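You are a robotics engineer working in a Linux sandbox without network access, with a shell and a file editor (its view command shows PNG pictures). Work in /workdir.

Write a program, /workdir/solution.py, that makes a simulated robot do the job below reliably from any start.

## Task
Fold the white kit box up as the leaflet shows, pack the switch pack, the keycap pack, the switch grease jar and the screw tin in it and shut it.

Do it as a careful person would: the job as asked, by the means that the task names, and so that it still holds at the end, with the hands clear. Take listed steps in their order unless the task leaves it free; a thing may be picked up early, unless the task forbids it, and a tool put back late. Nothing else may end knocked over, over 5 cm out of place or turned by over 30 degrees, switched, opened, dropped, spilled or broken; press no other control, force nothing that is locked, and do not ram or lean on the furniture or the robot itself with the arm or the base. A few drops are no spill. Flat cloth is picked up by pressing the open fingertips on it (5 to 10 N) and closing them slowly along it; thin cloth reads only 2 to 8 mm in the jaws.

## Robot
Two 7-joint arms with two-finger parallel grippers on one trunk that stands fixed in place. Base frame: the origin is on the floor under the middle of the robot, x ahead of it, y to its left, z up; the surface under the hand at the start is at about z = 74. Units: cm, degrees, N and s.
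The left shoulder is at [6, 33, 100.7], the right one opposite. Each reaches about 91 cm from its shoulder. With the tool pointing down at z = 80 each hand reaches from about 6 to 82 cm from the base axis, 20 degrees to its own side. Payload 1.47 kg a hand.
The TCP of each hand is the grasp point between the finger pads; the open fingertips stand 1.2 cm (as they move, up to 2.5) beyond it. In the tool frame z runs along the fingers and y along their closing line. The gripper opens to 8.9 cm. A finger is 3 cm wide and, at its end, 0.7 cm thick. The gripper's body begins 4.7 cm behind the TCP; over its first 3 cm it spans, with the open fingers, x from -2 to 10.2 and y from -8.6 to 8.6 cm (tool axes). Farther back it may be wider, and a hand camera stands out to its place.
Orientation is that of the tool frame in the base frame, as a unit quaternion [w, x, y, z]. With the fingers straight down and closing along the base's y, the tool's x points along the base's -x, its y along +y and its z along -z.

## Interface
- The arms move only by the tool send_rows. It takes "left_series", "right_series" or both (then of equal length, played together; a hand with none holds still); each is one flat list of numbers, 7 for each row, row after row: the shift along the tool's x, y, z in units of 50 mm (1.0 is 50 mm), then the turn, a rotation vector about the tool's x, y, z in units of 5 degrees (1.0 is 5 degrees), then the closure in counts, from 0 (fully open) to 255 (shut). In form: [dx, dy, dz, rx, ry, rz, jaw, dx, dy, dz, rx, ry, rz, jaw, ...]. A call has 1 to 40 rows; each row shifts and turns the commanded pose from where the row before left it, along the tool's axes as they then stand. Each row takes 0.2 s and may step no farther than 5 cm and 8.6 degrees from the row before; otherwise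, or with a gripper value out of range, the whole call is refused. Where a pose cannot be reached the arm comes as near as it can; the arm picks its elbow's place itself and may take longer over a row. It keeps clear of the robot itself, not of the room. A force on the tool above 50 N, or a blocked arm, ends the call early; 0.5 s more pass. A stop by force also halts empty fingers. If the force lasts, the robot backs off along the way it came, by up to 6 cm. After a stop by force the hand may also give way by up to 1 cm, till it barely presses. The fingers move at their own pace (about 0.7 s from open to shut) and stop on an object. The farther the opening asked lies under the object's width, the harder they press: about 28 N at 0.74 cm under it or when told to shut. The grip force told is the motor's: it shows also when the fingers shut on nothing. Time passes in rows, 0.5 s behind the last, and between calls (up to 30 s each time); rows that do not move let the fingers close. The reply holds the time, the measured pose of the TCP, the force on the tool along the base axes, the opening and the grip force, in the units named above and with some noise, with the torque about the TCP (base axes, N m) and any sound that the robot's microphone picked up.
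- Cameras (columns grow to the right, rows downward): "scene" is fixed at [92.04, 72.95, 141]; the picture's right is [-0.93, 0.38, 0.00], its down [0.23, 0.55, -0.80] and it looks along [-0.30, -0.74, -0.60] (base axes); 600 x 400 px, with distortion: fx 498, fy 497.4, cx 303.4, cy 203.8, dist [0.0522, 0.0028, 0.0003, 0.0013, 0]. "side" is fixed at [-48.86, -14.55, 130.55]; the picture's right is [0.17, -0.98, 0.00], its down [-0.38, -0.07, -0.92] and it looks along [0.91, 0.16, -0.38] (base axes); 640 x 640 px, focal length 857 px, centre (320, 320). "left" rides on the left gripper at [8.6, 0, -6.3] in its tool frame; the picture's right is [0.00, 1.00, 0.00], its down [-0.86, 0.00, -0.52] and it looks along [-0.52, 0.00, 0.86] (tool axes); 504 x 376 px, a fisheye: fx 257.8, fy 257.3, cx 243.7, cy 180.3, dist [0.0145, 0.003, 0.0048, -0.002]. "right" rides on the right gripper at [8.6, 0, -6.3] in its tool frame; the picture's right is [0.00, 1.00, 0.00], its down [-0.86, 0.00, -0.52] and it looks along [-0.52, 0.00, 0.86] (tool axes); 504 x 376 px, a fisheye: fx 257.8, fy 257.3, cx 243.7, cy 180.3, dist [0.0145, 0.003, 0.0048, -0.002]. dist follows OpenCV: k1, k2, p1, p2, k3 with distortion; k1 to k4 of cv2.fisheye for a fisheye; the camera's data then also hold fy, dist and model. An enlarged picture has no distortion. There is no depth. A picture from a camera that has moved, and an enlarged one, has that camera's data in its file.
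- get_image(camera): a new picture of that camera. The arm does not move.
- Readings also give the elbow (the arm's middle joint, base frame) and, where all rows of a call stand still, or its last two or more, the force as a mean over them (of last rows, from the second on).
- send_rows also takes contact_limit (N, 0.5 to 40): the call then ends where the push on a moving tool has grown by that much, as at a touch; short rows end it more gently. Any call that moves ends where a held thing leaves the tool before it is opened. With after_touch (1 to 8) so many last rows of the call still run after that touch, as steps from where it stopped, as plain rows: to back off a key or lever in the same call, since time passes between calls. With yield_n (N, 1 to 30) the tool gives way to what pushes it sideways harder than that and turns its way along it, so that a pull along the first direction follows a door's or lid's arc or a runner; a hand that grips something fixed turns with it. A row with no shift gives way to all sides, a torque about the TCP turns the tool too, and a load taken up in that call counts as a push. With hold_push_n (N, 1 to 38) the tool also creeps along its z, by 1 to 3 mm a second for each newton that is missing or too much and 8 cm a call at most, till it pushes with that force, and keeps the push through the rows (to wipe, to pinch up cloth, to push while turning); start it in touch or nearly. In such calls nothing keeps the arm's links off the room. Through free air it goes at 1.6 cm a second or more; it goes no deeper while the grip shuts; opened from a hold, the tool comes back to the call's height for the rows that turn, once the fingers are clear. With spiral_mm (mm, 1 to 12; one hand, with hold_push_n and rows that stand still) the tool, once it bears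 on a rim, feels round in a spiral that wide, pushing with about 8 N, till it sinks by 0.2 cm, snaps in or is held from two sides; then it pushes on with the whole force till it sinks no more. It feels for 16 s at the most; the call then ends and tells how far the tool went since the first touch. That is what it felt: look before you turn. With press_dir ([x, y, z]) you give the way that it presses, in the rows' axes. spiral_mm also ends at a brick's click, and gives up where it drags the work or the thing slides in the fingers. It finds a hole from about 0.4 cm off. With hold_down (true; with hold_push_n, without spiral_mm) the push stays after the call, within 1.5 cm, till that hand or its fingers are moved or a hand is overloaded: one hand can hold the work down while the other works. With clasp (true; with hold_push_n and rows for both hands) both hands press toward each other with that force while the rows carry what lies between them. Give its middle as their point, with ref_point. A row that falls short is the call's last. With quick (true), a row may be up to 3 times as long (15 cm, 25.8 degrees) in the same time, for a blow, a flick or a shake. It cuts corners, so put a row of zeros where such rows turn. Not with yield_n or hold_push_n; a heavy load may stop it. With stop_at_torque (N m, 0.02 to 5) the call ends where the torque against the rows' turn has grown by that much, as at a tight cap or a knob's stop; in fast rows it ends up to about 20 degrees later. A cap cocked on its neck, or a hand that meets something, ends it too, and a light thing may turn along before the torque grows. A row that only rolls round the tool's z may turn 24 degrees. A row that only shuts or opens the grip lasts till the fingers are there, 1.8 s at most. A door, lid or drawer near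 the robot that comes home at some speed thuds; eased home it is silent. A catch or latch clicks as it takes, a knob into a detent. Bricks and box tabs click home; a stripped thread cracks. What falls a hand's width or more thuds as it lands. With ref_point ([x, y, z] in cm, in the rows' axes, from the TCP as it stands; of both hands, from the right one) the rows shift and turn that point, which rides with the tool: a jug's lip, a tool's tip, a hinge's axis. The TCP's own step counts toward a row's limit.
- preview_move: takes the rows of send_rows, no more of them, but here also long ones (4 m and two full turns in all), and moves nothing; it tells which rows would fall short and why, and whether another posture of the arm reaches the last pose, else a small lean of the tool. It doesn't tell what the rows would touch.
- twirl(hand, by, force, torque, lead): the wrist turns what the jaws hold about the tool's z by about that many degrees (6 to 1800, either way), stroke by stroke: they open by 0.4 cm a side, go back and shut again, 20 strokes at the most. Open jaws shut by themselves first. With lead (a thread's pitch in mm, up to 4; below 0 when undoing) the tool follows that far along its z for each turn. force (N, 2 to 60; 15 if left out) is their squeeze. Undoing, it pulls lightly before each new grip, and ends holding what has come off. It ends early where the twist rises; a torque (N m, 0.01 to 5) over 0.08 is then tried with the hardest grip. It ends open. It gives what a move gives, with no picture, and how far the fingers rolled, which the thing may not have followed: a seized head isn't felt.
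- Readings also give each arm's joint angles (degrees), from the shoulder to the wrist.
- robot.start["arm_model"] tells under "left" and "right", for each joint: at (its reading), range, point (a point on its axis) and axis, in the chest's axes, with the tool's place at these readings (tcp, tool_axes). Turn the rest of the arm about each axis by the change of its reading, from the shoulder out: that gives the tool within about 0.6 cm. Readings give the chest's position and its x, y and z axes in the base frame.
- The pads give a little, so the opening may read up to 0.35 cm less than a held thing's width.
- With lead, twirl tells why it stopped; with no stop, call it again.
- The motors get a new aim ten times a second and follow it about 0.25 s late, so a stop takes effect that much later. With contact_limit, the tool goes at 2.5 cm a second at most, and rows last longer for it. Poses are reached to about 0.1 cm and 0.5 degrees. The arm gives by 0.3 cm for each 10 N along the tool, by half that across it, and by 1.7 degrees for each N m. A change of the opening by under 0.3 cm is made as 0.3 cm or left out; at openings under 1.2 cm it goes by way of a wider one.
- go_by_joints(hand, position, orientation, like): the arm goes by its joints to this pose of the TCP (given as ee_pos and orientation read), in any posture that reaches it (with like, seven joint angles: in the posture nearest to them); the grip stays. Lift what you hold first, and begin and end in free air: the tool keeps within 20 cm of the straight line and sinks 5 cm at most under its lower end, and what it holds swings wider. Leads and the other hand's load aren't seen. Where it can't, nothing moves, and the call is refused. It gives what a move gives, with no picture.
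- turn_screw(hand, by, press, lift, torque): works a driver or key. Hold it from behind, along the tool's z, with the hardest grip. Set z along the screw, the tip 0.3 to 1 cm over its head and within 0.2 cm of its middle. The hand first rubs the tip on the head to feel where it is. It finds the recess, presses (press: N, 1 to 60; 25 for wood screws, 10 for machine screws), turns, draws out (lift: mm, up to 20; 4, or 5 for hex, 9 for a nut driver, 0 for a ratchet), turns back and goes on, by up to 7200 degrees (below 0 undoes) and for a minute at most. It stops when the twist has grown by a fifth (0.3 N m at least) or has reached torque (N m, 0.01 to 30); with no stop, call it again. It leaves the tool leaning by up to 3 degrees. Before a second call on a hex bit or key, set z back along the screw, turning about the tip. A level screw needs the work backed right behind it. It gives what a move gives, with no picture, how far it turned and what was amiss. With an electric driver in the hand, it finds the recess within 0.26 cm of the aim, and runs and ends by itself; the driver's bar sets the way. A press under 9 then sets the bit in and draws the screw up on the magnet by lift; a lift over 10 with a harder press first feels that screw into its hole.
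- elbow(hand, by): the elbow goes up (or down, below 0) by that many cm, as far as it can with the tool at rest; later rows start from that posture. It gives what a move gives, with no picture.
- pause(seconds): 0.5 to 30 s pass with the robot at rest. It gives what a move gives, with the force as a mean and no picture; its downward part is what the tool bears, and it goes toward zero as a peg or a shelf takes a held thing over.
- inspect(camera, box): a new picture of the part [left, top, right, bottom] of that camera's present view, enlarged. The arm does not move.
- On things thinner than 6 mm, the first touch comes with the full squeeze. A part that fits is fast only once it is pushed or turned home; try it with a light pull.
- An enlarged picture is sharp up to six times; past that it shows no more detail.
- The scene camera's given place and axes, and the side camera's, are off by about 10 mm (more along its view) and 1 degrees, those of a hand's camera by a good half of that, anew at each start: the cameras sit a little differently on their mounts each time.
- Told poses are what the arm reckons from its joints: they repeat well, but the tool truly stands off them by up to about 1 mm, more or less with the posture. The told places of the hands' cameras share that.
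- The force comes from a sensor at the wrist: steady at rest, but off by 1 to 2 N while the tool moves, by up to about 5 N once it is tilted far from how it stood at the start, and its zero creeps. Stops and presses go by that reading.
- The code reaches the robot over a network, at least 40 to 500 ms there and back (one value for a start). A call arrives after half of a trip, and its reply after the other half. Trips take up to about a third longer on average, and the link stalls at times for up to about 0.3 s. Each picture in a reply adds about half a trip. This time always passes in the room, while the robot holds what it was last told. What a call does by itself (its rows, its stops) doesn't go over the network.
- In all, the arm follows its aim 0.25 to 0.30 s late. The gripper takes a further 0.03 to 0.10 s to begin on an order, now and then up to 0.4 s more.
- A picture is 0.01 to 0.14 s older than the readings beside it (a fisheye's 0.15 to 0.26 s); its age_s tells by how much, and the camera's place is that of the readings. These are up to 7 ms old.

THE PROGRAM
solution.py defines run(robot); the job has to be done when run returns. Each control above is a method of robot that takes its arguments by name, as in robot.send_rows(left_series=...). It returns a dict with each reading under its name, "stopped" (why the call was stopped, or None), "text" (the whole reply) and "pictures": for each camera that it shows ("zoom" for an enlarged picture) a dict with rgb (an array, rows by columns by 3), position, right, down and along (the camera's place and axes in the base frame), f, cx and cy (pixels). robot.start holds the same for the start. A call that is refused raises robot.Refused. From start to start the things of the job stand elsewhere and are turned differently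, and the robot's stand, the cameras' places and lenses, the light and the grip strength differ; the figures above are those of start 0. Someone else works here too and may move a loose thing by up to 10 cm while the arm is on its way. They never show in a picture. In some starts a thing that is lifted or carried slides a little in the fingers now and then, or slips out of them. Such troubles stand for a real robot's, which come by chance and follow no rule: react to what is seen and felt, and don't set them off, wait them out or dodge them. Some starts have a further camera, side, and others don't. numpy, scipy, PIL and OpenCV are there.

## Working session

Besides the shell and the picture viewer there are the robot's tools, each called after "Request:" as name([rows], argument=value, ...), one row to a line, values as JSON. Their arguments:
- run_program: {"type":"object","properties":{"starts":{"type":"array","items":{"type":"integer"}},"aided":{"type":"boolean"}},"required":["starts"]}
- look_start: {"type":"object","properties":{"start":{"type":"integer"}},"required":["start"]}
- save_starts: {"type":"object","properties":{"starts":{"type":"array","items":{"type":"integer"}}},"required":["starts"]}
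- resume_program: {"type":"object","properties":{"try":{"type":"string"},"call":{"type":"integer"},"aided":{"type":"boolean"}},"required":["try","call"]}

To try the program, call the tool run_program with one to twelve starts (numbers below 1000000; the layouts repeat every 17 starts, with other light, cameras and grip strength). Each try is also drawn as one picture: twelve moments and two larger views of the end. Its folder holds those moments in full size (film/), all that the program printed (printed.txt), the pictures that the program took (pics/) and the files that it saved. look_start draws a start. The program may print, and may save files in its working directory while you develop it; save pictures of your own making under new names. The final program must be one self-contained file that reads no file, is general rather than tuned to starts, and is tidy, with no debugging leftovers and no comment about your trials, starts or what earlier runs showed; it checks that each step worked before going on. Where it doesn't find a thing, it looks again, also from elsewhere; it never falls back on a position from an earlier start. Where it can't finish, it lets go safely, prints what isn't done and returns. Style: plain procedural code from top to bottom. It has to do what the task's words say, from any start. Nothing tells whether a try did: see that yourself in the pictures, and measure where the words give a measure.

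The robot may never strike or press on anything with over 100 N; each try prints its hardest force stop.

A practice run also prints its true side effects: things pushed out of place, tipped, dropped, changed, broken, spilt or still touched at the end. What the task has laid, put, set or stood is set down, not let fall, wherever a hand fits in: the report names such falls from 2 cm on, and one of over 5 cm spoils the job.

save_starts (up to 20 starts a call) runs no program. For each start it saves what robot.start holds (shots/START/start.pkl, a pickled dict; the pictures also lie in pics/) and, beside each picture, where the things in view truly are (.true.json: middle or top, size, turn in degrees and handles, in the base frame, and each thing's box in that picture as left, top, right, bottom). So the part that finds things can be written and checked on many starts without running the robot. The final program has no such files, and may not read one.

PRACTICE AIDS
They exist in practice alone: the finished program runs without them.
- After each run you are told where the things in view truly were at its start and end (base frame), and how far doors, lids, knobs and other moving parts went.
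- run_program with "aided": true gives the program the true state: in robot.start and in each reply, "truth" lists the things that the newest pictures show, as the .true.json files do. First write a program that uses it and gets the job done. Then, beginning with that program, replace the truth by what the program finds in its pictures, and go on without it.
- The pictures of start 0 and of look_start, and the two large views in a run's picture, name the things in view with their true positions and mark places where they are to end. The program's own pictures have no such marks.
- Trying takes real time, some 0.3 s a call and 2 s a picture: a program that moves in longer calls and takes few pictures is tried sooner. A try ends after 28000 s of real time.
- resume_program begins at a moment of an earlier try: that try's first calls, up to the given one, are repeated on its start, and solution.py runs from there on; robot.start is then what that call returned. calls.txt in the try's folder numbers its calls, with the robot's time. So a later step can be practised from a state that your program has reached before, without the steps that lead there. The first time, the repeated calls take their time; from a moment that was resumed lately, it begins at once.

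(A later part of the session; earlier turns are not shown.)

```bash
cd /workdir; cat src/2_vision.py
```

```text
# ---------------------------------------------------------------------------------- seeing

BROWN = 0.1


def tint(picture):
    """A camera's colour cast: the colour of the brightest parts of its picture, which are white card."""
    rgb = cv2.blur(picture["rgb"], (5, 5)).reshape(-1, 3)
    return np.median(rgb[rgb.min(axis=1) >= np.percentile(rgb.min(axis=1), 93)], axis=0)


def photograph(hand):
    move(hand, [S.aim[hand]])
    picture = S.robot.get_image(camera=hand)["pictures"][hand]
    return dict(picture, hand=hand, rgb=np.float32(picture["rgb"] * (200 / S.tint[hand])))


def eye(picture):
    """Where a hand's camera truly stood, and its axes."""
    axes = np.column_stack([picture["right"], picture["down"], picture["along"]])
    mount = S.mount[picture["hand"]]
    return picture["position"] + axes @ mount[:3], axes @ Rotation.from_rotvec(mount[3:], degrees=True).as_matrix()


def colours(picture, points):
    """What a picture shows at an array of points in the base frame; black outside it."""
    position, axes = eye(picture)
    x, y, z = np.moveaxis((points - position) @ axes, -1, 0)
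    off_axis = np.hypot(x, y) + 1e-9
    angle = np.minimum(np.arctan2(off_axis, z), 1.4)
    scale = angle * np.polyval([*picture["dist"][::-1], 1], angle ** 2) / off_axis
    columns, rows = picture["cx"] + picture["f"] * x * scale, picture["cy"] + picture["fy"] * y * scale
    return cv2.remap(picture["rgb"], columns.astype("f4"), rows.astype("f4"), cv2.INTER_LINEAR)


def green(rgb):
    """Which of these colours are the table's."""
    return rgb[..., 1] > 1.15 * rgb[..., 0] + 4


def brown(rgb):
    """How much these colours are like the card's cut edge."""
    return (rgb[..., 0] - rgb[..., 2]) / (rgb.mean(axis=-1) + 20)


def grid(middle, radius, cell):
    """A square of points on the table; rows go along y and columns along x."""
    x, y = np.meshgrid(*2 * [np.arange(-radius, radius + cell / 2, cell)])
    return np.dstack([middle[0] + x, middle[1] + y, np.full(x.shape, TABLE_Z)])


def border(corners, height, sides=(1, -1), cut=False, step=0.7):
    """Points (u, v, height, outward normal, cut) along an edge of the box's right half, or its mirror image.

    A cut edge shows as a brown line; any other as the place where card ends and table begins.
    """
    rows = []
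    for first, last in zip(np.array(corners), np.array(corners[1:])):
        du, dv = last - first
        for part in span(0, 1, step / np.hypot(du, dv))[1:-1]:
            rows.append([*(first + (last - first) * part), height, *unit([dv, -du, 0]), cut])
    return np.vstack([np.array(rows) * (side, 1, 1, side, 1, 1, 1) for side in sides])


def blank_outline():
    """The edges of the flat blank, by the part that they belong to."""
    side = [(10.5, -11.87), (13.85, -11.87), (14.78, -9.8), (14.78, -6), (15, -6),
            (15, 5.9), (14.78, 5.9), (14.78, 9.4), (13.75, 11.36), (12.5, 11.36)]
    wing = [(11.43, 12.35), (12.45, 13.55), (13.72, 15.85), (13.72, 20), (10, 21.47)]
    return {"front": border([(9.6, -16.3), (9.9, -11.9)], CARD),
            "right side": border(side, CARD, [1]), "left side": border(side, CARD, [-1]),
            "right wing": border(wing, CARD, [1]), "left wing": border(wing, CARD, [-1]),
            "flap": border([(9.2, 22.3), (8.1, 26.2), (0, 26.2)], CARD)}


def search_box(picture, radius, yaws):
    """The place near the last known one where the box's outline best matches the picture."""
    outline = np.vstack(list(S.outline.values()))
    cells = grid(S.box, radius + 30, 0.5)
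    lines = cv2.dilate(np.float32(brown(cv2.blur(picture["rgb"], (3, 3))) > BROWN), np.ones((5, 5)))
    layers = []
    for height, cut in np.unique(outline[:, [2, 6]], axis=0):
        shown = (colours(dict(picture, rgb=lines), cells + UP * height) if cut
                 else green(colours(picture, cells)) | green(colours(picture, cells + UP * height)))
        layers.append((np.float32(shown), outline[(outline[:, 2] == height) & (outline[:, 6] == cut)], cut))
    found = []
    for yaw in yaws:
        score = 0
        for shown, edge, cut in layers:
            kernel = np.zeros((121, 121), "f4")
            for weight, out in ((1, 0 if cut else 0.8), (-1, -0.8)):
                spots = np.rint((edge[:, :3] + out * edge[:, 3:6]) @ turn(UP, yaw).T * 2).astype(int) + 60
                np.add.at(kernel, (spots[:, 1], spots[:, 0]), weight)
            score = score + cv2.matchTemplate(shown, kernel, cv2.TM_CCORR)
        _, best, _, (column, row) = cv2.minMaxLoc(cv2.GaussianBlur(score, (3, 3), 0))
        found.append((best, *cells[row + 60, column + 60, :2], yaw))
    return np.array(max(found)[1:])


def sightings(picture, reach):
    """Rays (camera axes) to the edges that show within reach of the outline, with its points and normals."""
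    outline = np.vstack(list(S.outline.values()))
    points, normals, cut = outline[:, :3], outline[:, 3:6], outline[:, 6] > 0
    position, axes = eye(picture)
    points[~cut & (np.sum((local(position, S.box) - points) * normals, axis=1) > 0), 2] = 0
    offsets = np.arange(-reach - 0.48, reach + 0.5, 0.04)
    lines = placed(points[:, None] + offsets[:, None] * normals[:, None], S.box)
    rgb, index = colours(picture, lines), np.arange(len(points))
    signal = np.where(cut[:, None], brown(gaussian_filter1d(rgb, 2.5, axis=1)),
                      gaussian_filter1d(rgb[..., 1] - rgb[..., 0], 3, axis=1, order=1))
    step = np.argmax(signal[:, 12:-12], axis=1) + 12
    inside, outside = rgb[index, step - 11], rgb[index, step + 11]
    good = np.where(cut, (signal[index, step] > np.maximum(BROWN, 0.06 + brown(inside))) & (inside[:, 0] > 45),
                    green(outside) & ~green(inside) & (inside[:, 0] > outside[:, 0]))
    return ((lines[index, step] - position) @ axes)[good], points[good], normals[good]


def misses(picture, rays, points, normals):
    """How far the sightings lie outside the outline."""
    position, axes = eye(picture)
    rays = rays @ axes.T
    hits = position + rays * ((TABLE_Z + points[:, 2] - position[2]) / rays[:, 2])[:, None]
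    return np.sum((local(hits, S.box) - points) * normals, axis=1)


def fit_box(pictures, hand=None):
    """Fits the box's place, and the mount of that hand's camera, to pictures.

    Returns for each picture how many sightings bear the fit out, across the box and along it.
    """
    def errors(values):
        S.box = values[:3]
        if hand:
            S.mount[hand] = values[3:]
        return np.concatenate([(values[:3] - before) * 0.05, values[3:] * 0.05]
                              + [misses(picture, *sights) for picture, sights in zip(pictures, seen)])

    before = S.box
    for reach in (1.6, 1.6, 0.9, 0.5, 0.4) if hand else (0.9, 0.5, 0.4):
        seen = [sightings(picture, reach) for picture in pictures]
        guess = np.r_[S.box, S.mount[hand] if hand else []]
        errors(least_squares(errors, guess, loss="cauchy", f_scale=reach / 4).x)
    return np.array([np.sum(sights[2][abs(misses(picture, *sights)) < 0.15, :2] ** 2, axis=0)
                     for picture, sights in zip(pictures, seen)])


def fold_angle(picture, edge_at, angles):
    """The angle at which a panel's brown cut edge, with the points edge_at(angle), shows; 0 if at none."""
    rgb = colours(picture, placed([edge_at(angle) for angle in angles], S.box))
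    shown = gaussian_filter1d(np.median(cv2.dilate(brown(rgb), np.ones((3, 1))), axis=1), 1.5)
    return angles[shown.argmax()] if shown.max() > BROWN else 0


def survey_table(pictures):
    """Finds the table's frame (from its front right corner), its depth and the spots that things take up."""
    cells = grid(S.box, 60, 0.5)
    spots = local(cells, S.box)
    blank = np.zeros(cells.shape[:2], "u1")
    corners = (placed(np.vstack(list(S.outline.values()))[:, :3], S.box) - cells[0, 0])[:, :2] * 2
    cv2.fillConvexPoly(blank, cv2.convexHull(np.rint(corners).astype("i4")), 1)
    blank = cv2.dilate(blank, np.ones((5, 5)))
    bare = np.any([green(colours(picture, cells)) for picture in pictures], axis=0)
    bare = cv2.morphologyEx(np.uint8(bare & (np.linalg.norm(spots, axis=2) < 60)), cv2.MORPH_OPEN, np.ones((3, 3)))
    patches = cv2.connectedComponents(bare | blank)[1]
    top = (bare > 0) & (patches == patches[120, 120])
    yaw = S.box[2] + (cv2.minAreaRect(spots[top][:, :2].astype("f4"))[2] + 45) % 90 - 45
    u, v, _ = local(cells[top], (0, 0, yaw)).T
    S.table = np.r_[placed((u.max(), v.min(), 0), (0, 0, yaw))[:2], yaw]
    S.depth = v.max() - v.min()
    taken = cv2.morphologyEx(1 - (bare | blank), cv2.MORPH_OPEN, np.ones((4, 4))) > 0
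    taken = local(cells[taken], S.table)
    S.taken = taken[(taken[:, 0] < -2) & (taken[:, 1] > 1.5) & (taken[:, 1] < S.depth - 2), :2]


def work_place():
    """Where the blank is best folded: its front strip over the table's edge, clear of things, in reach."""
    crowd = cKDTree(S.taken)
    swept = np.vstack([*(edge[::4, :3] for edge in blank_outline().values()),
                       [(-18, -6, 0), (-18, 0, 0), (-18, 6, 0), (-17, 18, 0), (-25, 18, 0), (-25, 21, 0), (-19, 24, 0)]])
    borne = np.array([(16.5, 15, 0), (16.5, 20, 0), (-17, -2, 0), (0, 38.2, 0), (-10, -8, 0), (6, -7, 0)])
    u, v = (values.ravel() for values in np.meshgrid(np.arange(-32, -12, 0.5), np.arange(4, 16, 0.5)))
    middles = np.column_stack([u, v, 0 * u])[:, None]
    found = []
    for yaw in range(-46, 47, 2):
        axes = turn(UP, yaw).T
        spots = middles + borne @ axes
        off = np.maximum(0, np.max([spots[..., 0], -spots[..., 1], spots[..., 1] - S.depth], axis=0))
        strip = np.maximum(0, (middles + np.array([-2, -13, 0]) @ axes)[:, 0, 1])
        gaps = crowd.query((middles + swept @ axes)[..., :2], distance_upper_bound=2)[0]
        cost = 30 * (off.sum(axis=1) + strip) + 10 * np.maximum(0, 2 - gaps).sum(axis=1)
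        for hand, best, wrist in (("left", (-6, -55, 0), (-2, -26, 0)), ("right", (42, -12, 0), (17, 5, 0))):
            ways = (middles + np.array([best, wrist]) @ axes - local(shoulder(hand), S.table))[..., :2]
            misfit, room = np.linalg.norm(ways, axis=2).T
            cost += misfit + 4 * np.maximum(0, 24 - room)
        found.append((cost.min(), *placed(middles[cost.argmin(), 0], S.table)[:2], S.table[2] + yaw))
    return np.array(min(found)[1:])
```

```bash
cd /workdir; cat src/3_track.py
```

```text
# ---------------------------------------------------------------------------------- keeping track of the box

def other(hand):
    return "left" if hand == "right" else "right"


def hover(hand, point, camera, where=None):
    """Brings a hand over a point, upright as far as its reach allows, and clear of the wall behind the table."""
    position, axes = pose(point, in_reach(hand, point, -UP, np.array(camera), where), np.array(camera), where=where)
    position -= turn(UP, S.table[2]) @ V * max(0, local(position, S.table)[1] - (S.depth - 11))
    if np.linalg.norm(position - S.aim[hand][0]) > 1:
        travel(hand, (position, axes), point[2] + TIP)


def look(hand, point, camera, where=None):
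    hover(hand, point, camera, where)
    return photograph(hand)


def calibrate(hand, *views):
    """Finds how a hand's camera sits on its mount; returns the pictures, or nothing if they don't agree."""
    pictures = [look(hand, *view) for view in (*views, S.lookout[hand])]
    support = fit_box(pictures, hand)
    return pictures if support[:-1].min() > 4 and support.sum(axis=1).min() > 12 else []


def discover_box():
    """Finds the flat blank with the right hand's camera, which is calibrated on it; returns the pictures."""
    middle = np.r_[(S.aim["left"][0] + S.aim["right"][0])[:2] / 2, 0]
    position, axes = S.aim["right"]
    for offset in ((0, 0, 0), (12, 0, 0), (0, -15, 0), (12, 0, 8)):
        if any(offset):
            travel("right", (position + offset, axes))
        pictures = [photograph("right")]
        fits = []
        for quarter in range(0, 360, 90):
            S.box, S.mount["right"] = middle, np.zeros(6)
            S.box = search_box(pictures[0], 35, range(quarter - 180, quarter - 90, 3))
            fits.append((fit_box(pictures, "right").sum(), S.box, S.mount["right"]))
        support, S.box, S.mount["right"] = max(fits, key=lambda fit: fit[0])
        views = support > 60 and calibrate("right", ((-1, 4, 19), -U), ((0, 9, 19), V), ((7, 6, 17), U))
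        if views:
            return pictures + views
    raise Stuck("the box was not found")


def calibrate_left():
    """Calibrates the left hand's camera on the box and gives that hand its lookout."""
    for _ in range(3):
        before = S.box
        S.lookout["left"] = (np.array([-14, -4, 17]), (-1, -1, 0))
        if calibrate("left", ((-2, 14, 17), V), ((-7, 8, 17), -U), ((-2, 6, 17), -V)):
            return
        del S.lookout["left"]
        S.box, S.mount["left"] = before, np.zeros(6)
        find_box()
    raise Stuck("the left hand's pictures of the box do not agree")


def find_box():
    """Looks from the hands' lookouts where the box is now, searching if it has been moved; returns the last picture."""
    last = S.box
    for rise in (0, 6, 12):
        pictures = [look(hand, point + UP * rise, camera, last) for hand, (point, camera) in S.lookout.items()]
        for picture in [None] + pictures:
            S.box = last
            if picture:
                S.box = search_box(picture, 12 + rise, last[2] + np.arange(-30, 31, 3))
            support = fit_box(pictures)
            if support[-1].min() > 12 or support.sum(axis=0).min() > 8 and support.sum(axis=1).min() > 5:
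                return pictures[-1]
        S.box = last
    raise Stuck("the box was lost from sight")


def in_place(hand):
    """Whether a hand's camera shows the box where it was last found."""
    expected = S.box
    still = fit_box([photograph(hand)]).sum() > 5 and apart(S.box, expected) < 1.2
    S.box = expected
    return still


def hold(hand, spot, along, camera, newtons, at=(0, 0, TIP)):
    """Pins the box down at a spot, and checks with the other hand's camera that it is still in place."""
    for _ in range(4):
        find_box()
        hover(other(hand), *S.lookout[other(hand)])
        jaws(hand, 0)
        travel(hand, pose((*spot[:2], 8), in_reach(hand, spot + 2 * UP, along, camera), camera, at))
        if touch(hand, 7.7 - spot[2]) and tip(hand, at)[2] < spot[2] + 1.5:
            bear_down(hand, newtons)
            if in_place(other(hand)):
                return
        lift_off(hand, 8)
    raise Stuck("the box could not be held down")


def let_go(hand):
    """Takes the working hand out of the way, then ends this hand's hold."""
    hover(other(hand), *S.lookout[other(hand)])
    lift_off(hand)


def withdraw(hand):
    """Lets go of what the jaws pinch and takes the hand up, out of the box."""
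    if opening(hand) > 0.1:
        jaws(hand, min(OPEN, opening(hand) + 2))
    lift_off(hand, max(1, 12 - tip(hand)[2]))


def while_held(grip, *jobs):
    """Does jobs (function, hand, panel, ...) with the box held down; after a failure the hold is renewed."""
    held = False
    for job, hand, name, *settings in jobs:
        for tries in range(4):
            if not held:
                hold(other(hand), *grip)
            try:
                held = job(hand, name, tries, *settings)
            except Stuck as trouble:
                held = False
                print(f"At the {name}: {trouble}.")
                withdraw(hand)
            if held:
                break
            let_go(other(hand))
            if name.startswith("left"):
                clear_way()
        else:
            raise Stuck(f"the {name} did not stay as it was folded")
    let_go(other(hand))


def bring_box():
    """Slides the box by its right side to the work place, unless it is there."""
    def grip(up, where):
        return pose(SIDE + up * UP, -UP, V, where=where)

    for _ in range(4):
        find_box()
        if apart(S.box, S.work) < 2:
            return
        jaws("right", 4)
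        travel("right", grip(7, S.box))
        if not move("right", [grip(2.4, S.box)], step=0.5, contact_limit=4):
            jaws("right", 0)
            if 0.12 < opening("right") < 0.7:
                move("right", [grip(2.4, S.work)] * 2, step=0.8, degrees=2, holding=True)
                position, axes = measured("right")
                yaw = np.degrees(np.arctan2(-axes[0, 0], axes[1, 0]))
                S.box = np.r_[(position - grip(2.4, (0, 0, yaw))[0])[:2], yaw]
        jaws("right", 4.5)
        shift("right", 8 * UP, step=2)
        hover("right", *S.lookout["right"])
        jaws("right", 0)
    raise Stuck("the box could not be brought to the table's edge")
```

```bash
cd /workdir; cat src/4_fold.py
```

```text
# ---------------------------------------------------------------------------------- folding

SIDE = np.array([10.15, 0, CARD / 2])
WING = np.array([9.71, 17.7, CARD / 2])
BACK = np.array([0, 6.15, CARD / 2])


def panel(hinge, out, length, half, moment, most, rest, slack):
    """A panel: the middle of its hinge, the way it points, its length and half the width of its free edge,
    the moment (N cm) that bends it, how far it is bent, the angle at which it is to rest and how much less will do."""
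    return SimpleNamespace(**locals())


MIRROR = np.array([-1, 1, 1])
PANELS = {"right side": panel(SIDE, U, 4.85, 5, 16, 140, 83, 3),
          "left side": panel(SIDE * MIRROR, -U, 4.85, 5, 16, 140, 83, 3),
          "right wing": panel(WING, U, 3.69, 1.7, 14, 143, 85, 4),
          "left wing": panel(WING * MIRROR, -U, 3.69, 1.7, 14, 143, 85, 4),
          "flap": panel(np.array([0, 22.27, CARD / 2]), V, 3.93, 7, 24, 120, 72, 8)}


def free_edge(name, degrees):
    """Points along a panel's free edge, when it is folded up by degrees."""
    part = PANELS[name]
    length = part.length + (0.3 if "wing" in name else 0)
    along = np.linspace(-part.half, part.half, 15)[:, None] * np.cross(part.out, UP)
    return part.hinge + length * spoke(part.out, degrees) + along


def slant(hand, point):
    """How far a hand is to lean inward at a point: close to its shoulder the upright arm moves jerkily."""
    return np.clip(2.2 * (36.5 - np.linalg.norm((local(shoulder(hand), S.box) - point)[:2])), 0, 24)


def blade(hand, part, out, up, load=(0, 0, 0), short=0.0):
    """The pose with the shut fingers' inner edge, short of their tips, at out and up from the foot of a panel's hinge."""
    point = np.r_[(part.hinge + part.out * out)[:2], up]
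    along = leaning(-part.out, slant(hand, point))
    return loaded(hand, pose(point, along, part.out, (-FINGER, 0, TIP - short)), load)


def come_down(hand, goal, height):
    """Takes the fingers down to a pose beside a panel, unless something lies in their way."""
    position, axes = goal
    travel(hand, (position + 8 * UP, axes), height)
    if (in_the_way(photograph(hand)) or move(hand, [(position + 2.2 * UP, axes)], step=2.5)
            or move(hand, [goal], step=0.5, contact_limit=4)):
        raise Stuck("something lies in the fingers' way")
    S.give[hand] = give(hand)


def prise(hand, part, extra):
    """Presses the fingers against a flat panel's edge and lifts it by friction; tells whether it came."""
    out, length = part.out, part.length
    lift = part.moment / length
    push = 5.5 + 1.4 * lift + extra

    def at():
        point = tip(hand, (-FINGER, 0, TIP))
        return (point - part.hinge) @ out, point[2]

    come_down(hand, blade(hand, part, length + 0.45, 0.9), 19)
    if not touch(hand, 0.9, 3):
        return False
    move(hand, [blade(hand, part, length + 0.45, at()[1] - 0.03, 3 * UP)] * 2)
    floor = at()[1]
    move(hand, [blade(hand, part, length - 0.05, floor, 3 * out + 3 * UP)]
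         + [blade(hand, part, length - 0.1, floor, push * out + 3 * UP)] * 2, step=0.09)
    edge, radius, lean = at()[0], length - 0.1, slant(hand, part.hinge + length * out)
    move(hand, [blade(hand, part, edge + radius * (cos(a) - 1) + 0.1 * sin(a) - CARD * sin(min(a, lean)),
                      floor + radius * sin(a) + 0.1 * (1 - cos(a)),
                      push * spoke(out, a) + lift * min(1, a / 15) * spoke(out, a - 90))
                for a in (0, 2, 4, 6, 8, 10, 13, *range(16, 53, 4))], step=0.5)
    came = force(hand) @ spoke(out, 52) > 3
    move(hand, [blade(hand, part, edge - length * (1 - cos(52)) + 1.1, length * sin(52) - 0.3),
                blade(hand, part, edge + 0.7, length * sin(22))], step=1)
    return came


def overbend(hand, part):
    """Sweeps a panel that already stands off the table far over, holds it till the crease sets and lets it go."""
    out, length, most = part.out, part.length, part.most
    drop = length * sin(22) - 0.4
    lowest = length * sin(62) - drop

    def over(a):
        radius = min(length - 0.9, lowest + (a - 90) / 40)
        return blade(hand, part, radius * cos(a) + 0.15 * sin(a), 0.15 + radius * sin(a) - 0.15 * cos(a),
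                     spoke(out, a - 90) * part.moment / radius)

    move(hand, [blade(hand, part, length + 0.9, 0.4)], step=1.5)
    move(hand, [blade(hand, part, length * cos(a) + 0.15 * sin(a), length * sin(a),
                      out * 1.6 * part.moment / length, drop) for a in range(22, 63, 5)]
         + [over(a) for a in (*span(90, most, 5), most)], step=0.6)
    S.reply = S.robot.pause(seconds=7)
    move(hand, [over(a) for a in span(most, 95, 10)] + [blade(hand, part, length * cos(75) + 1, lowest)], step=1.5)


def crease(hand, name, tries):
    """Folds a panel up; tells whether it rests at its angle."""
    part = PANELS[name]
    jaws(hand, 0)
    if name not in S.outline:
        come_down(hand, blade(hand, part, part.length + 0.9, 0.9), 19)
    if name not in S.outline or prise(hand, part, tries):
        S.outline.pop(name, None)
        overbend(hand, part)
    position, axes = S.aim[hand]
    move(hand, [(np.r_[position[:2], TABLE_Z + 10], axes), blade(hand, part, tries % 2 * 2, 12)])
    S.angle[name] = fold_angle(photograph(hand), lambda a: free_edge(name, a), range(121))
    if S.angle[name] > 55:
        part.most = min(143 if "side" in name else 165, part.most + 1.6 * (part.rest - S.angle[name]))
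    elif S.angle[name] > 15:
        S.outline.pop(name, None)
    return S.angle[name] >= part.rest - part.slack


def fold_ear(hand, name, tries, first=-15, most=134, least=55):
    """Sweeps an ear inward from first to most degrees; tells whether it rests at more than least."""
    side, end = name.split()[0] + " side", 1 if "back" in name else -1
    part = PANELS[side]
    out, hinge = part.out, part.hinge + 5.83 * end * V
    camera = U if hand == "right" else -U
    along = in_reach(hand, hinge + 3.5 * out + 5 * end * V + UP, -UP, camera)

    def push(a, aside=None, clear=0.0):
        # Up to square the finger slides outward, which keeps the ear's foot from catching in the base's crease.
        aside = np.interp(a, [10, 50, 100, 120], [1.5, -0.7, 0.3, -1.4]) if aside is None else aside
        ear, face = end * V * cos(a) - out * sin(a), out * cos(a) + end * V * sin(a)
        corner = aside * out + end * V * np.interp(a, [-15, 10], [-1, 1])
        return pose(hinge + 4 * ear + (CARD / 2 + clear) * face + corner + 1.2 * UP, along, camera)

    def top_edge(a):
        flat = hinge + 4.63 * out + np.linspace(1, 3.4, 15)[:, None] * end * V
        return swung(swung(flat, hinge, end * V, a), part.hinge, out, S.angle[side])

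    most += 2 * tries
    come_down(hand, push(first, clear=1.8), 12)
    if move(hand, [push(a) for a in span(first, most, 7)] + [push(most)] * 2, step=0.8, contact_limit=6):
        shift(hand, 1.2 * out, step=0.3)
        move(hand, [push(a) for a in span(105, most, 7)] + [push(most)] * 2, step=0.8, contact_limit=6)
    move(hand, [push(a, np.interp(a, [85, 110], [-1.2, -1.6])) for a in span(most, 50, 10)], step=1.5)
    shift(hand, 6 * UP, step=3)
    position, axes = push(65, 1.2)
    move(hand, [(position + 11 * UP, axes)])
    picture = photograph(hand)
    S.angle[side] = fold_angle(picture, lambda a: free_edge(side, a), range(55, 100)) or S.angle[side]
    return fold_angle(picture, top_edge, range(0, 121, 2)) > least


def press_ear(hand, name, tries):
    """Bends a back ear so far over that it stays square to its side; tells whether it does."""
    if not fold_ear(hand, name, tries, 60, 170, 80):
        return False
    S.outline[name] = border([(10, 5.68), (6.8, 5.68)], WALL - 0.25, [1 if hand == "right" else -1], True, 0.25)
    return True


def roll_front_wall():
    """Rolls the front strip up over the ears and down inside, ending in a pinch; tells whether the strip came."""
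    root = np.array([-2, -6.16, CARD / 2])

    def finger(point, lean, aside, short=0.0, width=0.0, load=(0, 0, 0)):
        at = (0, width / 2 + aside, tip_length(width) - short)
        return loaded("left", (*pose(point, leaning(-V, lean), -U, at), width), load)

    def on_strip(wall, inner, distance):
        top = inner - np.interp(inner - wall, [0, 20, 65, 180], [0, 10, 13, 90])
        return (root + 4.78 * spoke(-V, wall) + 0.69 * spoke(-V, top) + distance * spoke(-V, inner)
                + CARD / 2 * spoke(-V, inner - 90))

    def lean(a):
        return np.interp(a, [100, 140, 170, 200], [17, -8, -8, 0])

    def at_edge(a, length, load=(0, 0, 0)):
        return finger(root + length * spoke(-V, a) + CARD / 2 * spoke(-V, a - 90), lean(a), 0.65,
                      np.interp(a, [5, 30], [0.45, 0.8]), load=load)

    travel("left", at_edge(0, 10.9))
    move("left", [at_edge(0, 9.6)], step=0.15, contact_limit=2.5)
    length = 10.05 - (S.aim["left"][0] - at_edge(0, 10.05)[0]) @ turn(UP, S.box[2]) @ V
    poses = [at_edge(a, np.interp(a, [15, 50], [length, 10.05]),
                     np.interp(a, [15, 35], [4.5, 2]) * spoke(-V, a) + 2.5 * min(1, a / 10) * spoke(-V, a - 90))
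             for a in (0, 0, 2, 4, 7, 10, 13, 16, *range(20, 51, 5))]
    for a in range(65, 181, 5):
        load = (np.interp(a, [60, 100, 130], [2.5, 1.5, 0]) * spoke(-V, a - 90)
                + np.interp(a, [60, 100, 120, 180], [1, 5, 8, 6.5]) * UP)
        poses.append(finger(on_strip(min(80, a - 19), a, np.interp(a, [60, 80], [3.8, 3.6])), lean(a),
                            np.interp(a, [100, 180], [0.6, 0.3]), np.interp(a, [100, 180], [0.2, 0]), load=load))
    move("left", poses + poses[-1:] * 2, step=1)
    if force("left")[2] < 2.5:
        return False
    move("left", [finger(on_strip(80, 180, 3.6 - 0.3 * width / 4.6), lean(180), 0.3, 0, width, 6.5 * UP)
                  for width in [*np.linspace(0.9, 4.6, 9), 4.6, 4.6]], step=1)
    for angles in (range(185, 201, 5), range(205, 216, 5), range(220, 241, 5), range(245, 261, 5)):
        poses = []
        for a in angles:
            wall, aside = np.interp(a, [195, 225], [80, 90]), np.interp(a, [180, 200], [0.3, 0])
            point = on_strip(wall, a, 3.6)
            outside = root[1] - 4.78 * cos(wall) - np.interp(a, [190, 205], [0.55, 0.15])
            poses.append(finger(point, lean(a), aside, 0, min(4.6, point[1] - outside - aside),
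                                np.interp(a, [180, 230, 260], [6.5, 4, 0]) * UP))
        move("left", poses, step=1)
    move("left", [finger(np.array([-2, -5.82, 1.4]), 0, 0)] * 4)
    return True


def lock_front_wall():
    """Pinches the wall low down, rocks it till it has closed up and pushes its tabs home; tells whether both clicked."""
    def pinch(height, width, newtons, rock=0):
        return loaded("left", pose((-2, -6.31, height), leaning(U, rock), -U, (0, -width / 2, TIP)), newtons * UP)

    S.give["left"] = give("left")
    if opening("left") > 1.1:
        wide = max(2.5, opening("left") + 0.6)
        move("left", [(*pinch(tip("left")[2], wide, 0), wide)] * 3 + [pinch(1.3, wide, 8)] * 3, step=0.5)
        move("left", [(*pinch(tip("left")[2], 1, 3), 0)] * 5)
    height = tip("left")[2]
    for rock in (8, -8) * 5:
        if S.clicks < 2 and opening("left") > 1:
            move("left", [pinch(height, opening("left") - 0.2, 6 * (opening("left") - 1.3), rock)] * 2, degrees=4)
    for newtons in (0, 15, 28, 36, 42, 46, 50):
        if S.clicks < 2 and 0.8 < opening("left") < 1.1 and force("left")[2] < 43:
            move("left", [pinch(height, opening("left"), newtons)] * 3)
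    move("left", [pinch(height, opening("left"), 0)] * 2)
    return S.clicks >= 2


def fold_front_wall(hand, name, tries):
    """Tells whether the double wall stands with both tabs in their slots."""
    S.clicks = 0
    locked = roll_front_wall() and opening(hand) < 2.7 and any(lock_front_wall() for _ in range(3))
    withdraw(hand)
    jaws(hand, 0)
    if locked:
        S.outline["front"] = border([(0, -6.31), (10.35, -6.31), (10.35, 5.9)], WALL)
        S.outline["rim"] = border([(10.2, -5.8), (10.2, 5.4)], WALL - 0.1, cut=True)
        S.angle["right side"] = S.angle["left side"] = 89
    return locked


def flap_edge(wall, lid):
    """Points along the flap's free edge, with the back wall and the lid at these angles to the table."""
    return swung(swung(free_edge("flap", S.angle["flap"]), BACK + 4.83 * V, V, lid - wall), BACK, V, wall)


def raise_lid(hand, name, tries):
    """Creases the back wall by swinging the lid up by its right wing; tells whether it rests half open."""
    wing = S.angle["right wing"]
    tilt = turn(V, 90 - wing)

    def grip(angle, back=0.0):
        lid = turn(U, angle + np.interp(angle, [46, 95], [0, -20]))
        along = lid @ tilt @ leaning(V, 28)
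        point = BACK + 4.75 * spoke(V, angle) + lid @ ((9.71, 6.32, 0) + 1.35 * spoke(U, wing))
        return pose(point - along * back, along, lid @ tilt @ V)

    start = S.angle.get(name, 0)
    jaws(hand, 3)
    travel(hand, grip(start, 5))
    move(hand, [grip(start)], step=1.5)
    jaws(hand, 0)
    move(hand, [grip(a) for a in [*span(start, 95, 4), 95, 95, *span(91, 46, 4), 46]], step=1.2, holding=True)
    jaws(hand, 3)
    position, axes = S.aim[hand]
    move(hand, [(position - 6 * axes[:, 2], axes)])
    jaws(hand, 0)
    picture = look(hand, np.array([2, 27, 18]), U)
    S.angle[name] = S.angle["lid"] = fold_angle(picture, lambda a: flap_edge(a, a), span(0, 60, 0.25))
    return S.angle[name] > 25


def on_base(side):
    """The hold on the base's right (side 1) or left (side -1) half: spot, fingers' direction, camera, newtons."""
    return np.array([4.5 * side, 0, CARD]), leaning((side, 0.4 * side, 0), 15), side * U, 28


def on_lid(u, v, newtons):
    return np.array([u, v, CARD]), leaning(-V, 35), -U, newtons


def set_out():
    """Finds the blank and the place at the table's edge where it is to be folded."""
    S.tint = {hand: tint(S.robot.start["pictures"][hand]) for hand in S.aim}
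    S.outline, S.angle = blank_outline(), {}
    S.lookout = {"right": (np.array([20, 19, 17]), (1, 0.5, 0))}
    jaws("right", 0)
    survey_table(discover_box())
    S.work = work_place()


def side_and_ears(hand):
    return (crease, hand, f"{hand} side"), (fold_ear, hand, f"{hand} front ear"), (fold_ear, hand, f"{hand} back ear")


def fold_right_side():
    home = S.aim["left"]
    while_held(on_base(-1), *side_and_ears("right"))
    travel("left", home)
    bring_box()


def fold_left_side():
    calibrate_left()
    while_held(on_base(1), *side_and_ears("left"))


def fold_front():
    bring_box()
    while_held((np.array([0, 4, CARD]), leaning(V, 30), V, 30), (fold_front_wall, "left", "front wall"))


def press_left_ear():
    while_held(on_base(1), (press_ear, "left", "left back ear"))


def fold_wings_and_flap():
    while_held(on_lid(-3, 17.5, 30), (crease, "right", "right wing"))
    while_held(on_lid(5, 17.5, 30), (crease, "right", "left wing"))
    while_held(on_lid(0, 15.5, 34), (crease, "right", "flap"))


def fold_back_wall():
    while_held(on_base(-1), (press_ear, "right", "right back ear"), (raise_lid, "right", "back wall"))
```

```bash
cd /workdir; cat src/5_pack.py src/6_shut.py src/7_run.py
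```

```text
# ---------------------------------------------------------------------------------- packing

def red(rgb):
    return rgb[..., 0] > 1.4 * rgb[..., 1] + 8


def yellow(rgb):
    return (np.minimum(rgb[..., 0], rgb[..., 1]) > 1.35 * rgb[..., 2] + 12) & ~red(rgb)


def white(rgb):
    return (rgb.min(axis=-1) > 100) & ~(green(rgb) | red(rgb) | yellow(rgb))


def thing(size, colour, seen, spot, camera, lengthwise=False):
    """A thing to pack: its length, width and height, the colour that it is known by and the size of that patch,
    its spot in the box, the way the hand's camera points there and whether the jaws span its length."""
    return SimpleNamespace(**locals(), round=size[0] == size[1])


THINGS = {"switch pack": thing((6.6, 3.6, 1.9), red, (6.5, 3.5), (-5.4, 0.2), V),
          "keycap pack": thing((6.2, 4.2, 1.6), yellow, (6.2, 4.2), (-0.7, 0.9), -U, True),
          "switch grease jar": thing((3.2, 3.2, 2.0), white, (2.75, 2.75), (5, -1.9), V),
          "screw tin": thing((3.8, 3.8, 1.7), white, (3.7, 3.7), (5.2, 2.3), V)}
GRIP_LOW = 0.5              # the fingertips grip a thing this far over its foot
CARRY = WALL + 1.2          # a thing's foot is carried at this height
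FINGER_ROOM = np.array([(-u, v, 0) for u in (11.5, 13, 14.5, 16) for v in range(-11, 12)]
                       + [(-17.5, 0, 0), (-15, 17.7, 0), (-16.3, 17.7, 0)])     # where fingers work on the box's left


def on_table(points, margin):
    u, v, _ = np.moveaxis(local(points, S.table), -1, 0)
    return (u < -margin) & (v > margin) & (v < S.depth - margin)


def spot_thing(picture, name):
    """Where a picture shows a thing, as (x, y, yaw of its length); None if it doesn't."""
    item, position = THINGS[name], eye(picture)[0]
    cells = grid(position, 34, 0.1)
    mask = np.uint8(item.colour(colours(picture, cells + UP * item.size[2])))
    found = []
    for contour in cv2.findContours(cv2.morphologyEx(mask, cv2.MORPH_CLOSE, np.ones((3, 3))),
                                    cv2.RETR_LIST, cv2.CHAIN_APPROX_SIMPLE)[0]:
        shape = np.float32(0.1 * cv2.convexHull(contour)[:, 0] + cells[0, 0, :2] - position[:2])
        area = cv2.contourArea(shape)
        if area > 4 and not item.round:
            # A pack's sides show too: its footprint is what the patch covers at its top's height and on the table.
            foot = shape * np.float32(1 + item.size[2] / (position[2] - TABLE_Z - item.size[2]))
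            area, shape = cv2.intersectConvexConvex(shape, foot)
        if area > 4:
            middle, sides, yaw = cv2.minAreaRect(shape)
            misfit = np.abs(np.sort(sides)[::-1] - item.seen).sum()
            if misfit < 0.9 and (area < 0.86 * np.prod(sides)) == item.round:
                found.append((misfit, *(position[:2] + middle), yaw + 90 * (sides[1] > sides[0])))
    found = [place for _, *place in sorted(found) if on_table(place, 0)]
    return np.array(found[0]) if found else None


def find_thing(name):
    """Scans the table beside the box for a thing; returns its place and the picture that shows it."""
    for camera in (V, V - U, V + U):
        for u in (-45, -60, -30):
            picture = look("left", np.array([u, 15, 17]), camera, S.table)
            place = spot_thing(picture, name)
            if place is not None:
                return place, picture
    raise Stuck(f"the {name} was not found")


def in_the_way(picture):
    """The things to pack that a picture shows lying where the fingers have to work."""
    places = {name: spot_thing(picture, name) for name in THINGS}
    return [name for name, place in places.items() if place is not None and (
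        abs(local(placed(FINGER_ROOM, S.box), place)[:, :2]) < np.array(THINGS[name].size[:2]) / 2 + 0.6).all(axis=1).any()]


def clutter(pictures, around):
    """A square of points round a place, and how far each is from anything on the table and from anything big."""
    cells = grid(around, 40, 0.25)
    rgb = np.array([colours(picture, cells) for picture in pictures])
    taken = ~green(rgb).any(axis=0) & on_table(cells, 1)
    low = cv2.morphologyEx(np.uint8(taken), cv2.MORPH_OPEN, np.ones((5, 5)))
    tall = cv2.morphologyEx(np.uint8(taken & (rgb[..., 0] > 55).any(axis=0)), cv2.MORPH_OPEN, np.ones((25, 25)))
    return cells, *(0.25 * cv2.distanceTransform(1 - mask, cv2.DIST_L2, 5) for mask in (low, tall))


def gripping(where, camera, lean, width, lift=0.0, back=0.0):
    """The pose with the jaws this wide round a thing at where, raised by lift and drawn back along the fingers."""
    aside = FINGER * sin(lean)
    return pose((0, 0, GRIP_LOW + (FINGER - aside) * sin(lean) + lift), leaning(-camera, lean), camera,
                (-aside, 0, tip_length(width) + back), where)


def choose_grip(name, place, pictures):
    """How a thing is best gripped: the camera's direction in its frame, the hand's lean, its width in the jaws,
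    and whether it can go straight into the box like that."""
    item = THINGS[name]
    cells, low, tall = clutter(pictures, place)
    ahead = unit((placed((0, 0, 0), place) - shoulder("left")) * (1, 1, 0)) @ turn(UP, place[2])
    now = S.aim["left"][1][:, 1] @ turn(UP, place[2])

    def least(gaps, xs, ys, camera):
        spots = [x * camera + y * np.cross(UP, camera) for x in xs for y in ys]
        columns, rows, _ = np.rint((placed(spots, place) - cells[0, 0]) * 4).astype(int).T
        return gaps[rows, columns].min()

    found = []
    for angle in range(0, 360, 10):
        camera = turn(UP, angle) @ U
        skew = 0 if item.round else abs((angle + 45) % 90 - 45)
        lengthwise = abs(sin(angle)) > 0.7
        width = item.size[0 if lengthwise else 1]
        leans = [lean for lean in (0, *range(10, 56, 5)) if reaches("left", gripping(place, camera, lean, width))
                 and reaches("left", gripping(place, camera, lean, width, CARRY))]
        if leans and skew <= (10 if lengthwise else 20) and camera @ ahead > cos(155):
            direct = leans[0] == 0 and skew == 0 and (item.round or lengthwise == item.lengthwise)
            finger = width / 2 + 1.5
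            cost = (4 * (not direct) + skew / 5 + leans[0] / 10 - camera @ ahead - np.cross(camera, UP) @ now
                    + 8 * max(0, 0.9 - least(low, (-1.3, 0, 1.3), (-finger, finger), camera))
                    + 3 * max(0, 2 - least(tall, (-4, 0, 4), (-5, 5), camera))
                    + 3 * max(0, 2 - least(tall, (7, 10), (0,), camera)) * (leans[0] < 20))
            found.append((cost, angle, leans[0], width + 3 * sin(skew), direct))
    if not found:
        raise Stuck(f"the {name} is out of reach")
    _, angle, lean, width, direct = min(found)
    return SimpleNamespace(camera=turn(UP, angle) @ U, lean=lean, width=width, direct=direct)


def take(name):
    """Picks a thing up; returns its grip and the pictures of its surroundings, or None if it was missed."""
    place, overview = find_thing(name)
    pictures = [overview]
    for _ in range(4):
        grip = choose_grip(name, place, pictures)
        wide = min(OPEN, grip.width + 2)
        over = gripping(place, grip.camera, grip.lean, wide, back=9)
        if len(pictures) > 1 and distance(S.aim["left"], over) < 4:
            break
        jaws("left", wide)
        travel("left", over, 16)
        pictures = [overview, photograph("left")]
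        place = spot_thing(pictures[1], name)
        if place is None:
            return None
    else:
        return None
    move("left", [(*gripping(place, grip.camera, grip.lean, wide, back=back), wide) for back in (9, 4.5, 4.5)])
    if not move("left", [gripping(place, grip.camera, grip.lean, wide)], step=0.4, contact_limit=4):
        jaws("left", 0)
        if grip.width - 1.8 < opening("left") < grip.width + 0.8:
            grip.width = opening("left")
            if not shift("left", CARRY * UP, step=1.5, holding=True):
                return grip, pictures
        jaws("left", wide)
    move("left", [over])
    return None


def carry(goal):
    """Takes what the left hand holds across to a pose; tells whether it is still in the jaws."""
    if move("left", route("left", S.aim["left"], goal), holding=True) == "out of reach":
        raise Stuck("a thing could not be carried to its place")
    return opening("left") > 1


def set_down(grip, where, camera, floor):
    """Lowers what the left hand holds till it stands at where, and lets it go; tells whether it did."""
    if not carry(gripping(where, camera, grip.lean, grip.width, CARRY)):
        return False
    goal = gripping(where, camera, grip.lean, grip.width, floor)
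    touch("left", CARRY - floor, holding=True)
    if opening("left") > 1 and measured("left")[0][2] > goal[0][2] + 2:
        shift("left", 2 * UP)
        return False
    stood = opening("left") > 1
    jaws("left", grip.width + 1)
    shift("left", 11 * UP, step=2)
    return stood


def free_spot(pictures):
    """A clear place on the table that the left hand reaches upright, and the way from its shoulder to it."""
    cells, low, tall = clutter(pictures, S.aim["left"][0])
    ways = (cells - shoulder("left"))[..., :2]
    beside = cKDTree(placed(FINGER_ROOM, S.box)).query(cells, distance_upper_bound=5)[0]
    cost = (np.maximum(0, 9 - low) + np.maximum(0, 13 - tall) + np.maximum(0, 5 - beside) + 100 * ~on_table(cells, 6)
            + 2 * np.maximum(0, abs(np.linalg.norm(ways, axis=2) - 55) - 12)
            + 0.02 * np.linalg.norm(cells - S.aim["left"][0], axis=2))
    best = np.unravel_index(cost.argmin(), cost.shape)
    return np.r_[cells[best][:2], np.degrees(np.arctan2(*ways[best][::-1]))]


def clear_way():
    """Moves any of the things to pack that lies in the fingers' way to a free spot."""
    for _ in range(4):
        names = in_the_way(look("left", np.array([-12, 2, 17]), -U))
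        if not names:
            break
        taken = take(names[0])
        if taken:
            set_down(taken[0], free_spot(taken[1]), U, 0)
        jaws("left", 0)


def stow(name, grip):
    """Sets the thing in the jaws down at its spot in the box, unless it slips out on the way."""
    def at(u, v):
        return np.r_[placed((u, v, 0), S.box)[:2], S.box[2]]

    item = THINGS[name]
    for tries in range(3):
        if not carry(gripping(at(-15, -2), item.camera, 0, grip.width, CARRY)):
            return
        if tries or not in_place("right"):
            find_box()
            travel("left", gripping(at(*item.spot), item.camera, 0, grip.width, CARRY), holding=True)
        if set_down(grip, at(*item.spot), item.camera, CARD) or opening("left") < 1:
            return
    raise Stuck(f"the {name} did not go down into the box")


def contents():
    """Finds the box and returns the pattern of light and dark inside it, in cells of a square millimetre."""
    picture = find_box()
    u, v = np.meshgrid(np.arange(-9, 9, 0.1), np.arange(-4.8, 5, 0.1))
    shade = np.log(10 + colours(picture, placed(np.dstack([u, v, np.full(u.shape, 2)]), S.box)).min(axis=2))
    return cv2.GaussianBlur(shade, (0, 0), 1.5) - cv2.GaussianBlur(shade, (0, 0), 8)


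def pack(name, before):
    """Puts a thing into the box, by way of a free spot on the table if it can't be gripped right where it lies.

    Returns the box's contents once they differ from those before.
    """
    for _ in range(7):
        taken = take(name)
        if taken:
            grip, pictures = taken
            if not grip.direct:
                set_down(grip, free_spot(pictures), U, 0)
                continue
            stow(name, grip)
            after = contents()
            if np.sum(abs(after - before) > 0.15) > 300:
                return after
    raise Stuck(f"the {name} could not be packed")


def pack_things():
    S.lookout["left"] = (np.array([0, -2, 17]), V)
    inside = contents()
    for name in THINGS:
        inside = pack(name, inside)


# ---------------------------------------------------------------------------------- shutting

def ridge(wall, lid):
    """The fold between lid and flap, with the back wall and the lid at these angles to the table."""
    return BACK + 4.5 * U + 4.83 * spoke(V, wall) + 11.29 * spoke(V, lid)


def behind_lid(wall, lid, lean, width, back=3.0):
    """The pose with the jaws astride the ridge and the rear finger on the lid, that far back from it."""
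    along = leaning(V, lean)
    way = along if lid < 90 - lean else -spoke(V, lid)
    point = ridge(wall, lid) + CARD / 2 * spoke(V, lid - 90) + back * way
    return (*pose(point, along, U, (0, -width / 2, tip_length(width))), width)


def astride(wall, lid, flap):
    """The same, with the front finger holding the flap bent to an angle."""
    _, across, up = -3 * spoke(V, lid) - 2.6 * spoke(V, lid + flap) + CARD / 2 * (
        spoke(V, lid - 90) - spoke(V, lid + flap - 90))
    return behind_lid(wall, lid, -np.degrees(np.arctan2(up, across)), np.hypot(across, up))


def swing_lid_shut():
    """Swings the lid over, steers its flap in behind the front wall and presses it down."""
    first = S.angle["back wall"] - 3, S.angle["lid"] - 3
    jaws("right", OPEN)
    position, axes, _ = behind_lid(*first, 25, OPEN, 1.5)
    travel("right", (position + turn(UP, S.box[2]) @ V * 1.5, axes), 19)
    swing = [(a, a, 25, 1.5) for a in span(first[0], 61, 4)] + [
        (66, 68, 24, 1.7), (73, 77, 22, 1.9), (81, 87, 20, 2.2), (87, 96, 20, 2.5), (90, 105, 20, 2.8),
        (90, 115, 20, 3), (90, 125, 20, 3), (90, 135, 20, 3), (90, 135, 20, 3)]
    swing = [(wall, max(lid, min(wall + first[1] - first[0], 135)), *rest) for wall, lid, *rest in swing]
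    tuck = ((90, 135, 72), (90, 135, 72), (88, 140, 78), (86, 145, 83), (84, 149, 87), (82, 153, 90),
            (82, 153, 90), (80, 157, 93), (79, 160, 95), (79, 163, 95), (79, 163, 95))
    for poses in ([behind_lid(wall, lid, lean, OPEN, back) for wall, lid, lean, back in swing],
                  [behind_lid(90, 135, 20, width) for width in span(OPEN, 4.8, 0.6)],
                  [astride(*angles) for angles in tuck],
                  [behind_lid(82, 165, -15, 4.2), behind_lid(84, 167, 0, 4.5), behind_lid(86, 170, 10, 4.5)]):
        move("right", poses, step=1, degrees=4)
    move("right", [behind_lid(88, a, 10, 4.5) for a in range(172, 186, 2)], step=0.4, contact_limit=10)
    lift_off("right", 8)


def is_shut():
    """Whether the back wall stands up and the lid lies so low that the sides' cut edges show beside it."""
    picture = look("left", np.zeros(3) + 17 * UP, V)
    along = np.linspace(-1, 1, 15)[:, None]
    rims = [fold_angle(picture, lambda u: (side * u, -2.7, WALL) + 2.7 * along * V, span(9.4, 11.2, 0.05))
            for side in (1, -1)]
    return all(rims) and green(colours(picture, placed((0, 7.6, WALL) + 8 * along * U, S.box))).mean() > 0.8


def shut_lid():
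    for _ in range(3):
        hold("left", np.array([-7, -5.75, WALL]), leaning((-0.6, -1, 0), 30), -V, 18, (-FINGER, 0, TIP))
        swing_lid_shut()
        let_go("left")
        if is_shut():
            return
        S.angle["lid"] = fold_angle(look("right", np.array([16, 6, 24]), U),
                                    lambda a: flap_edge(S.angle["back wall"], a), span(20, 140, 0.25))
        if not S.angle["lid"]:
            break
    raise Stuck("the lid did not stay shut")


# ---------------------------------------------------------------------------------- the job

def stand_down():
    """Sets down whatever a hand carries, lets go of the box and raises both hands."""
    for hand in S.aim:
        try:
            if S.width[hand] == 0 and opening(hand) > 1.5:
                touch(hand, tip(hand)[2] - GRIP_LOW, holding=True)
            withdraw(hand)
        except (Stuck, S.robot.Refused) as trouble:
            print(f"The {hand} hand could not be taken clear: {trouble}.")


def run(robot):
    steps = [(set_out, "find the blank"),
             (fold_right_side, "fold the right side and its ears"),
             (fold_left_side, "fold the left side and its ears"),
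             (fold_front, "roll and lock the front wall"),
             (press_left_ear, "square the left back ear"),
             (fold_wings_and_flap, "fold the lid's wings and flap"),
             (fold_back_wall, "fold the back wall"),
             (pack_things, "pack the four things"),
             (shut_lid, "shut the lid")]
    wake(robot)
    for number, (step, _) in enumerate(steps):
        try:
            step()
        except (Stuck, robot.Refused) as trouble:
            print(f"Stopped: {trouble}. Not done: {'; '.join(words for _, words in steps[number:])}.")
            stand_down()
            return
    print("The box is folded, packed and shut.")
```

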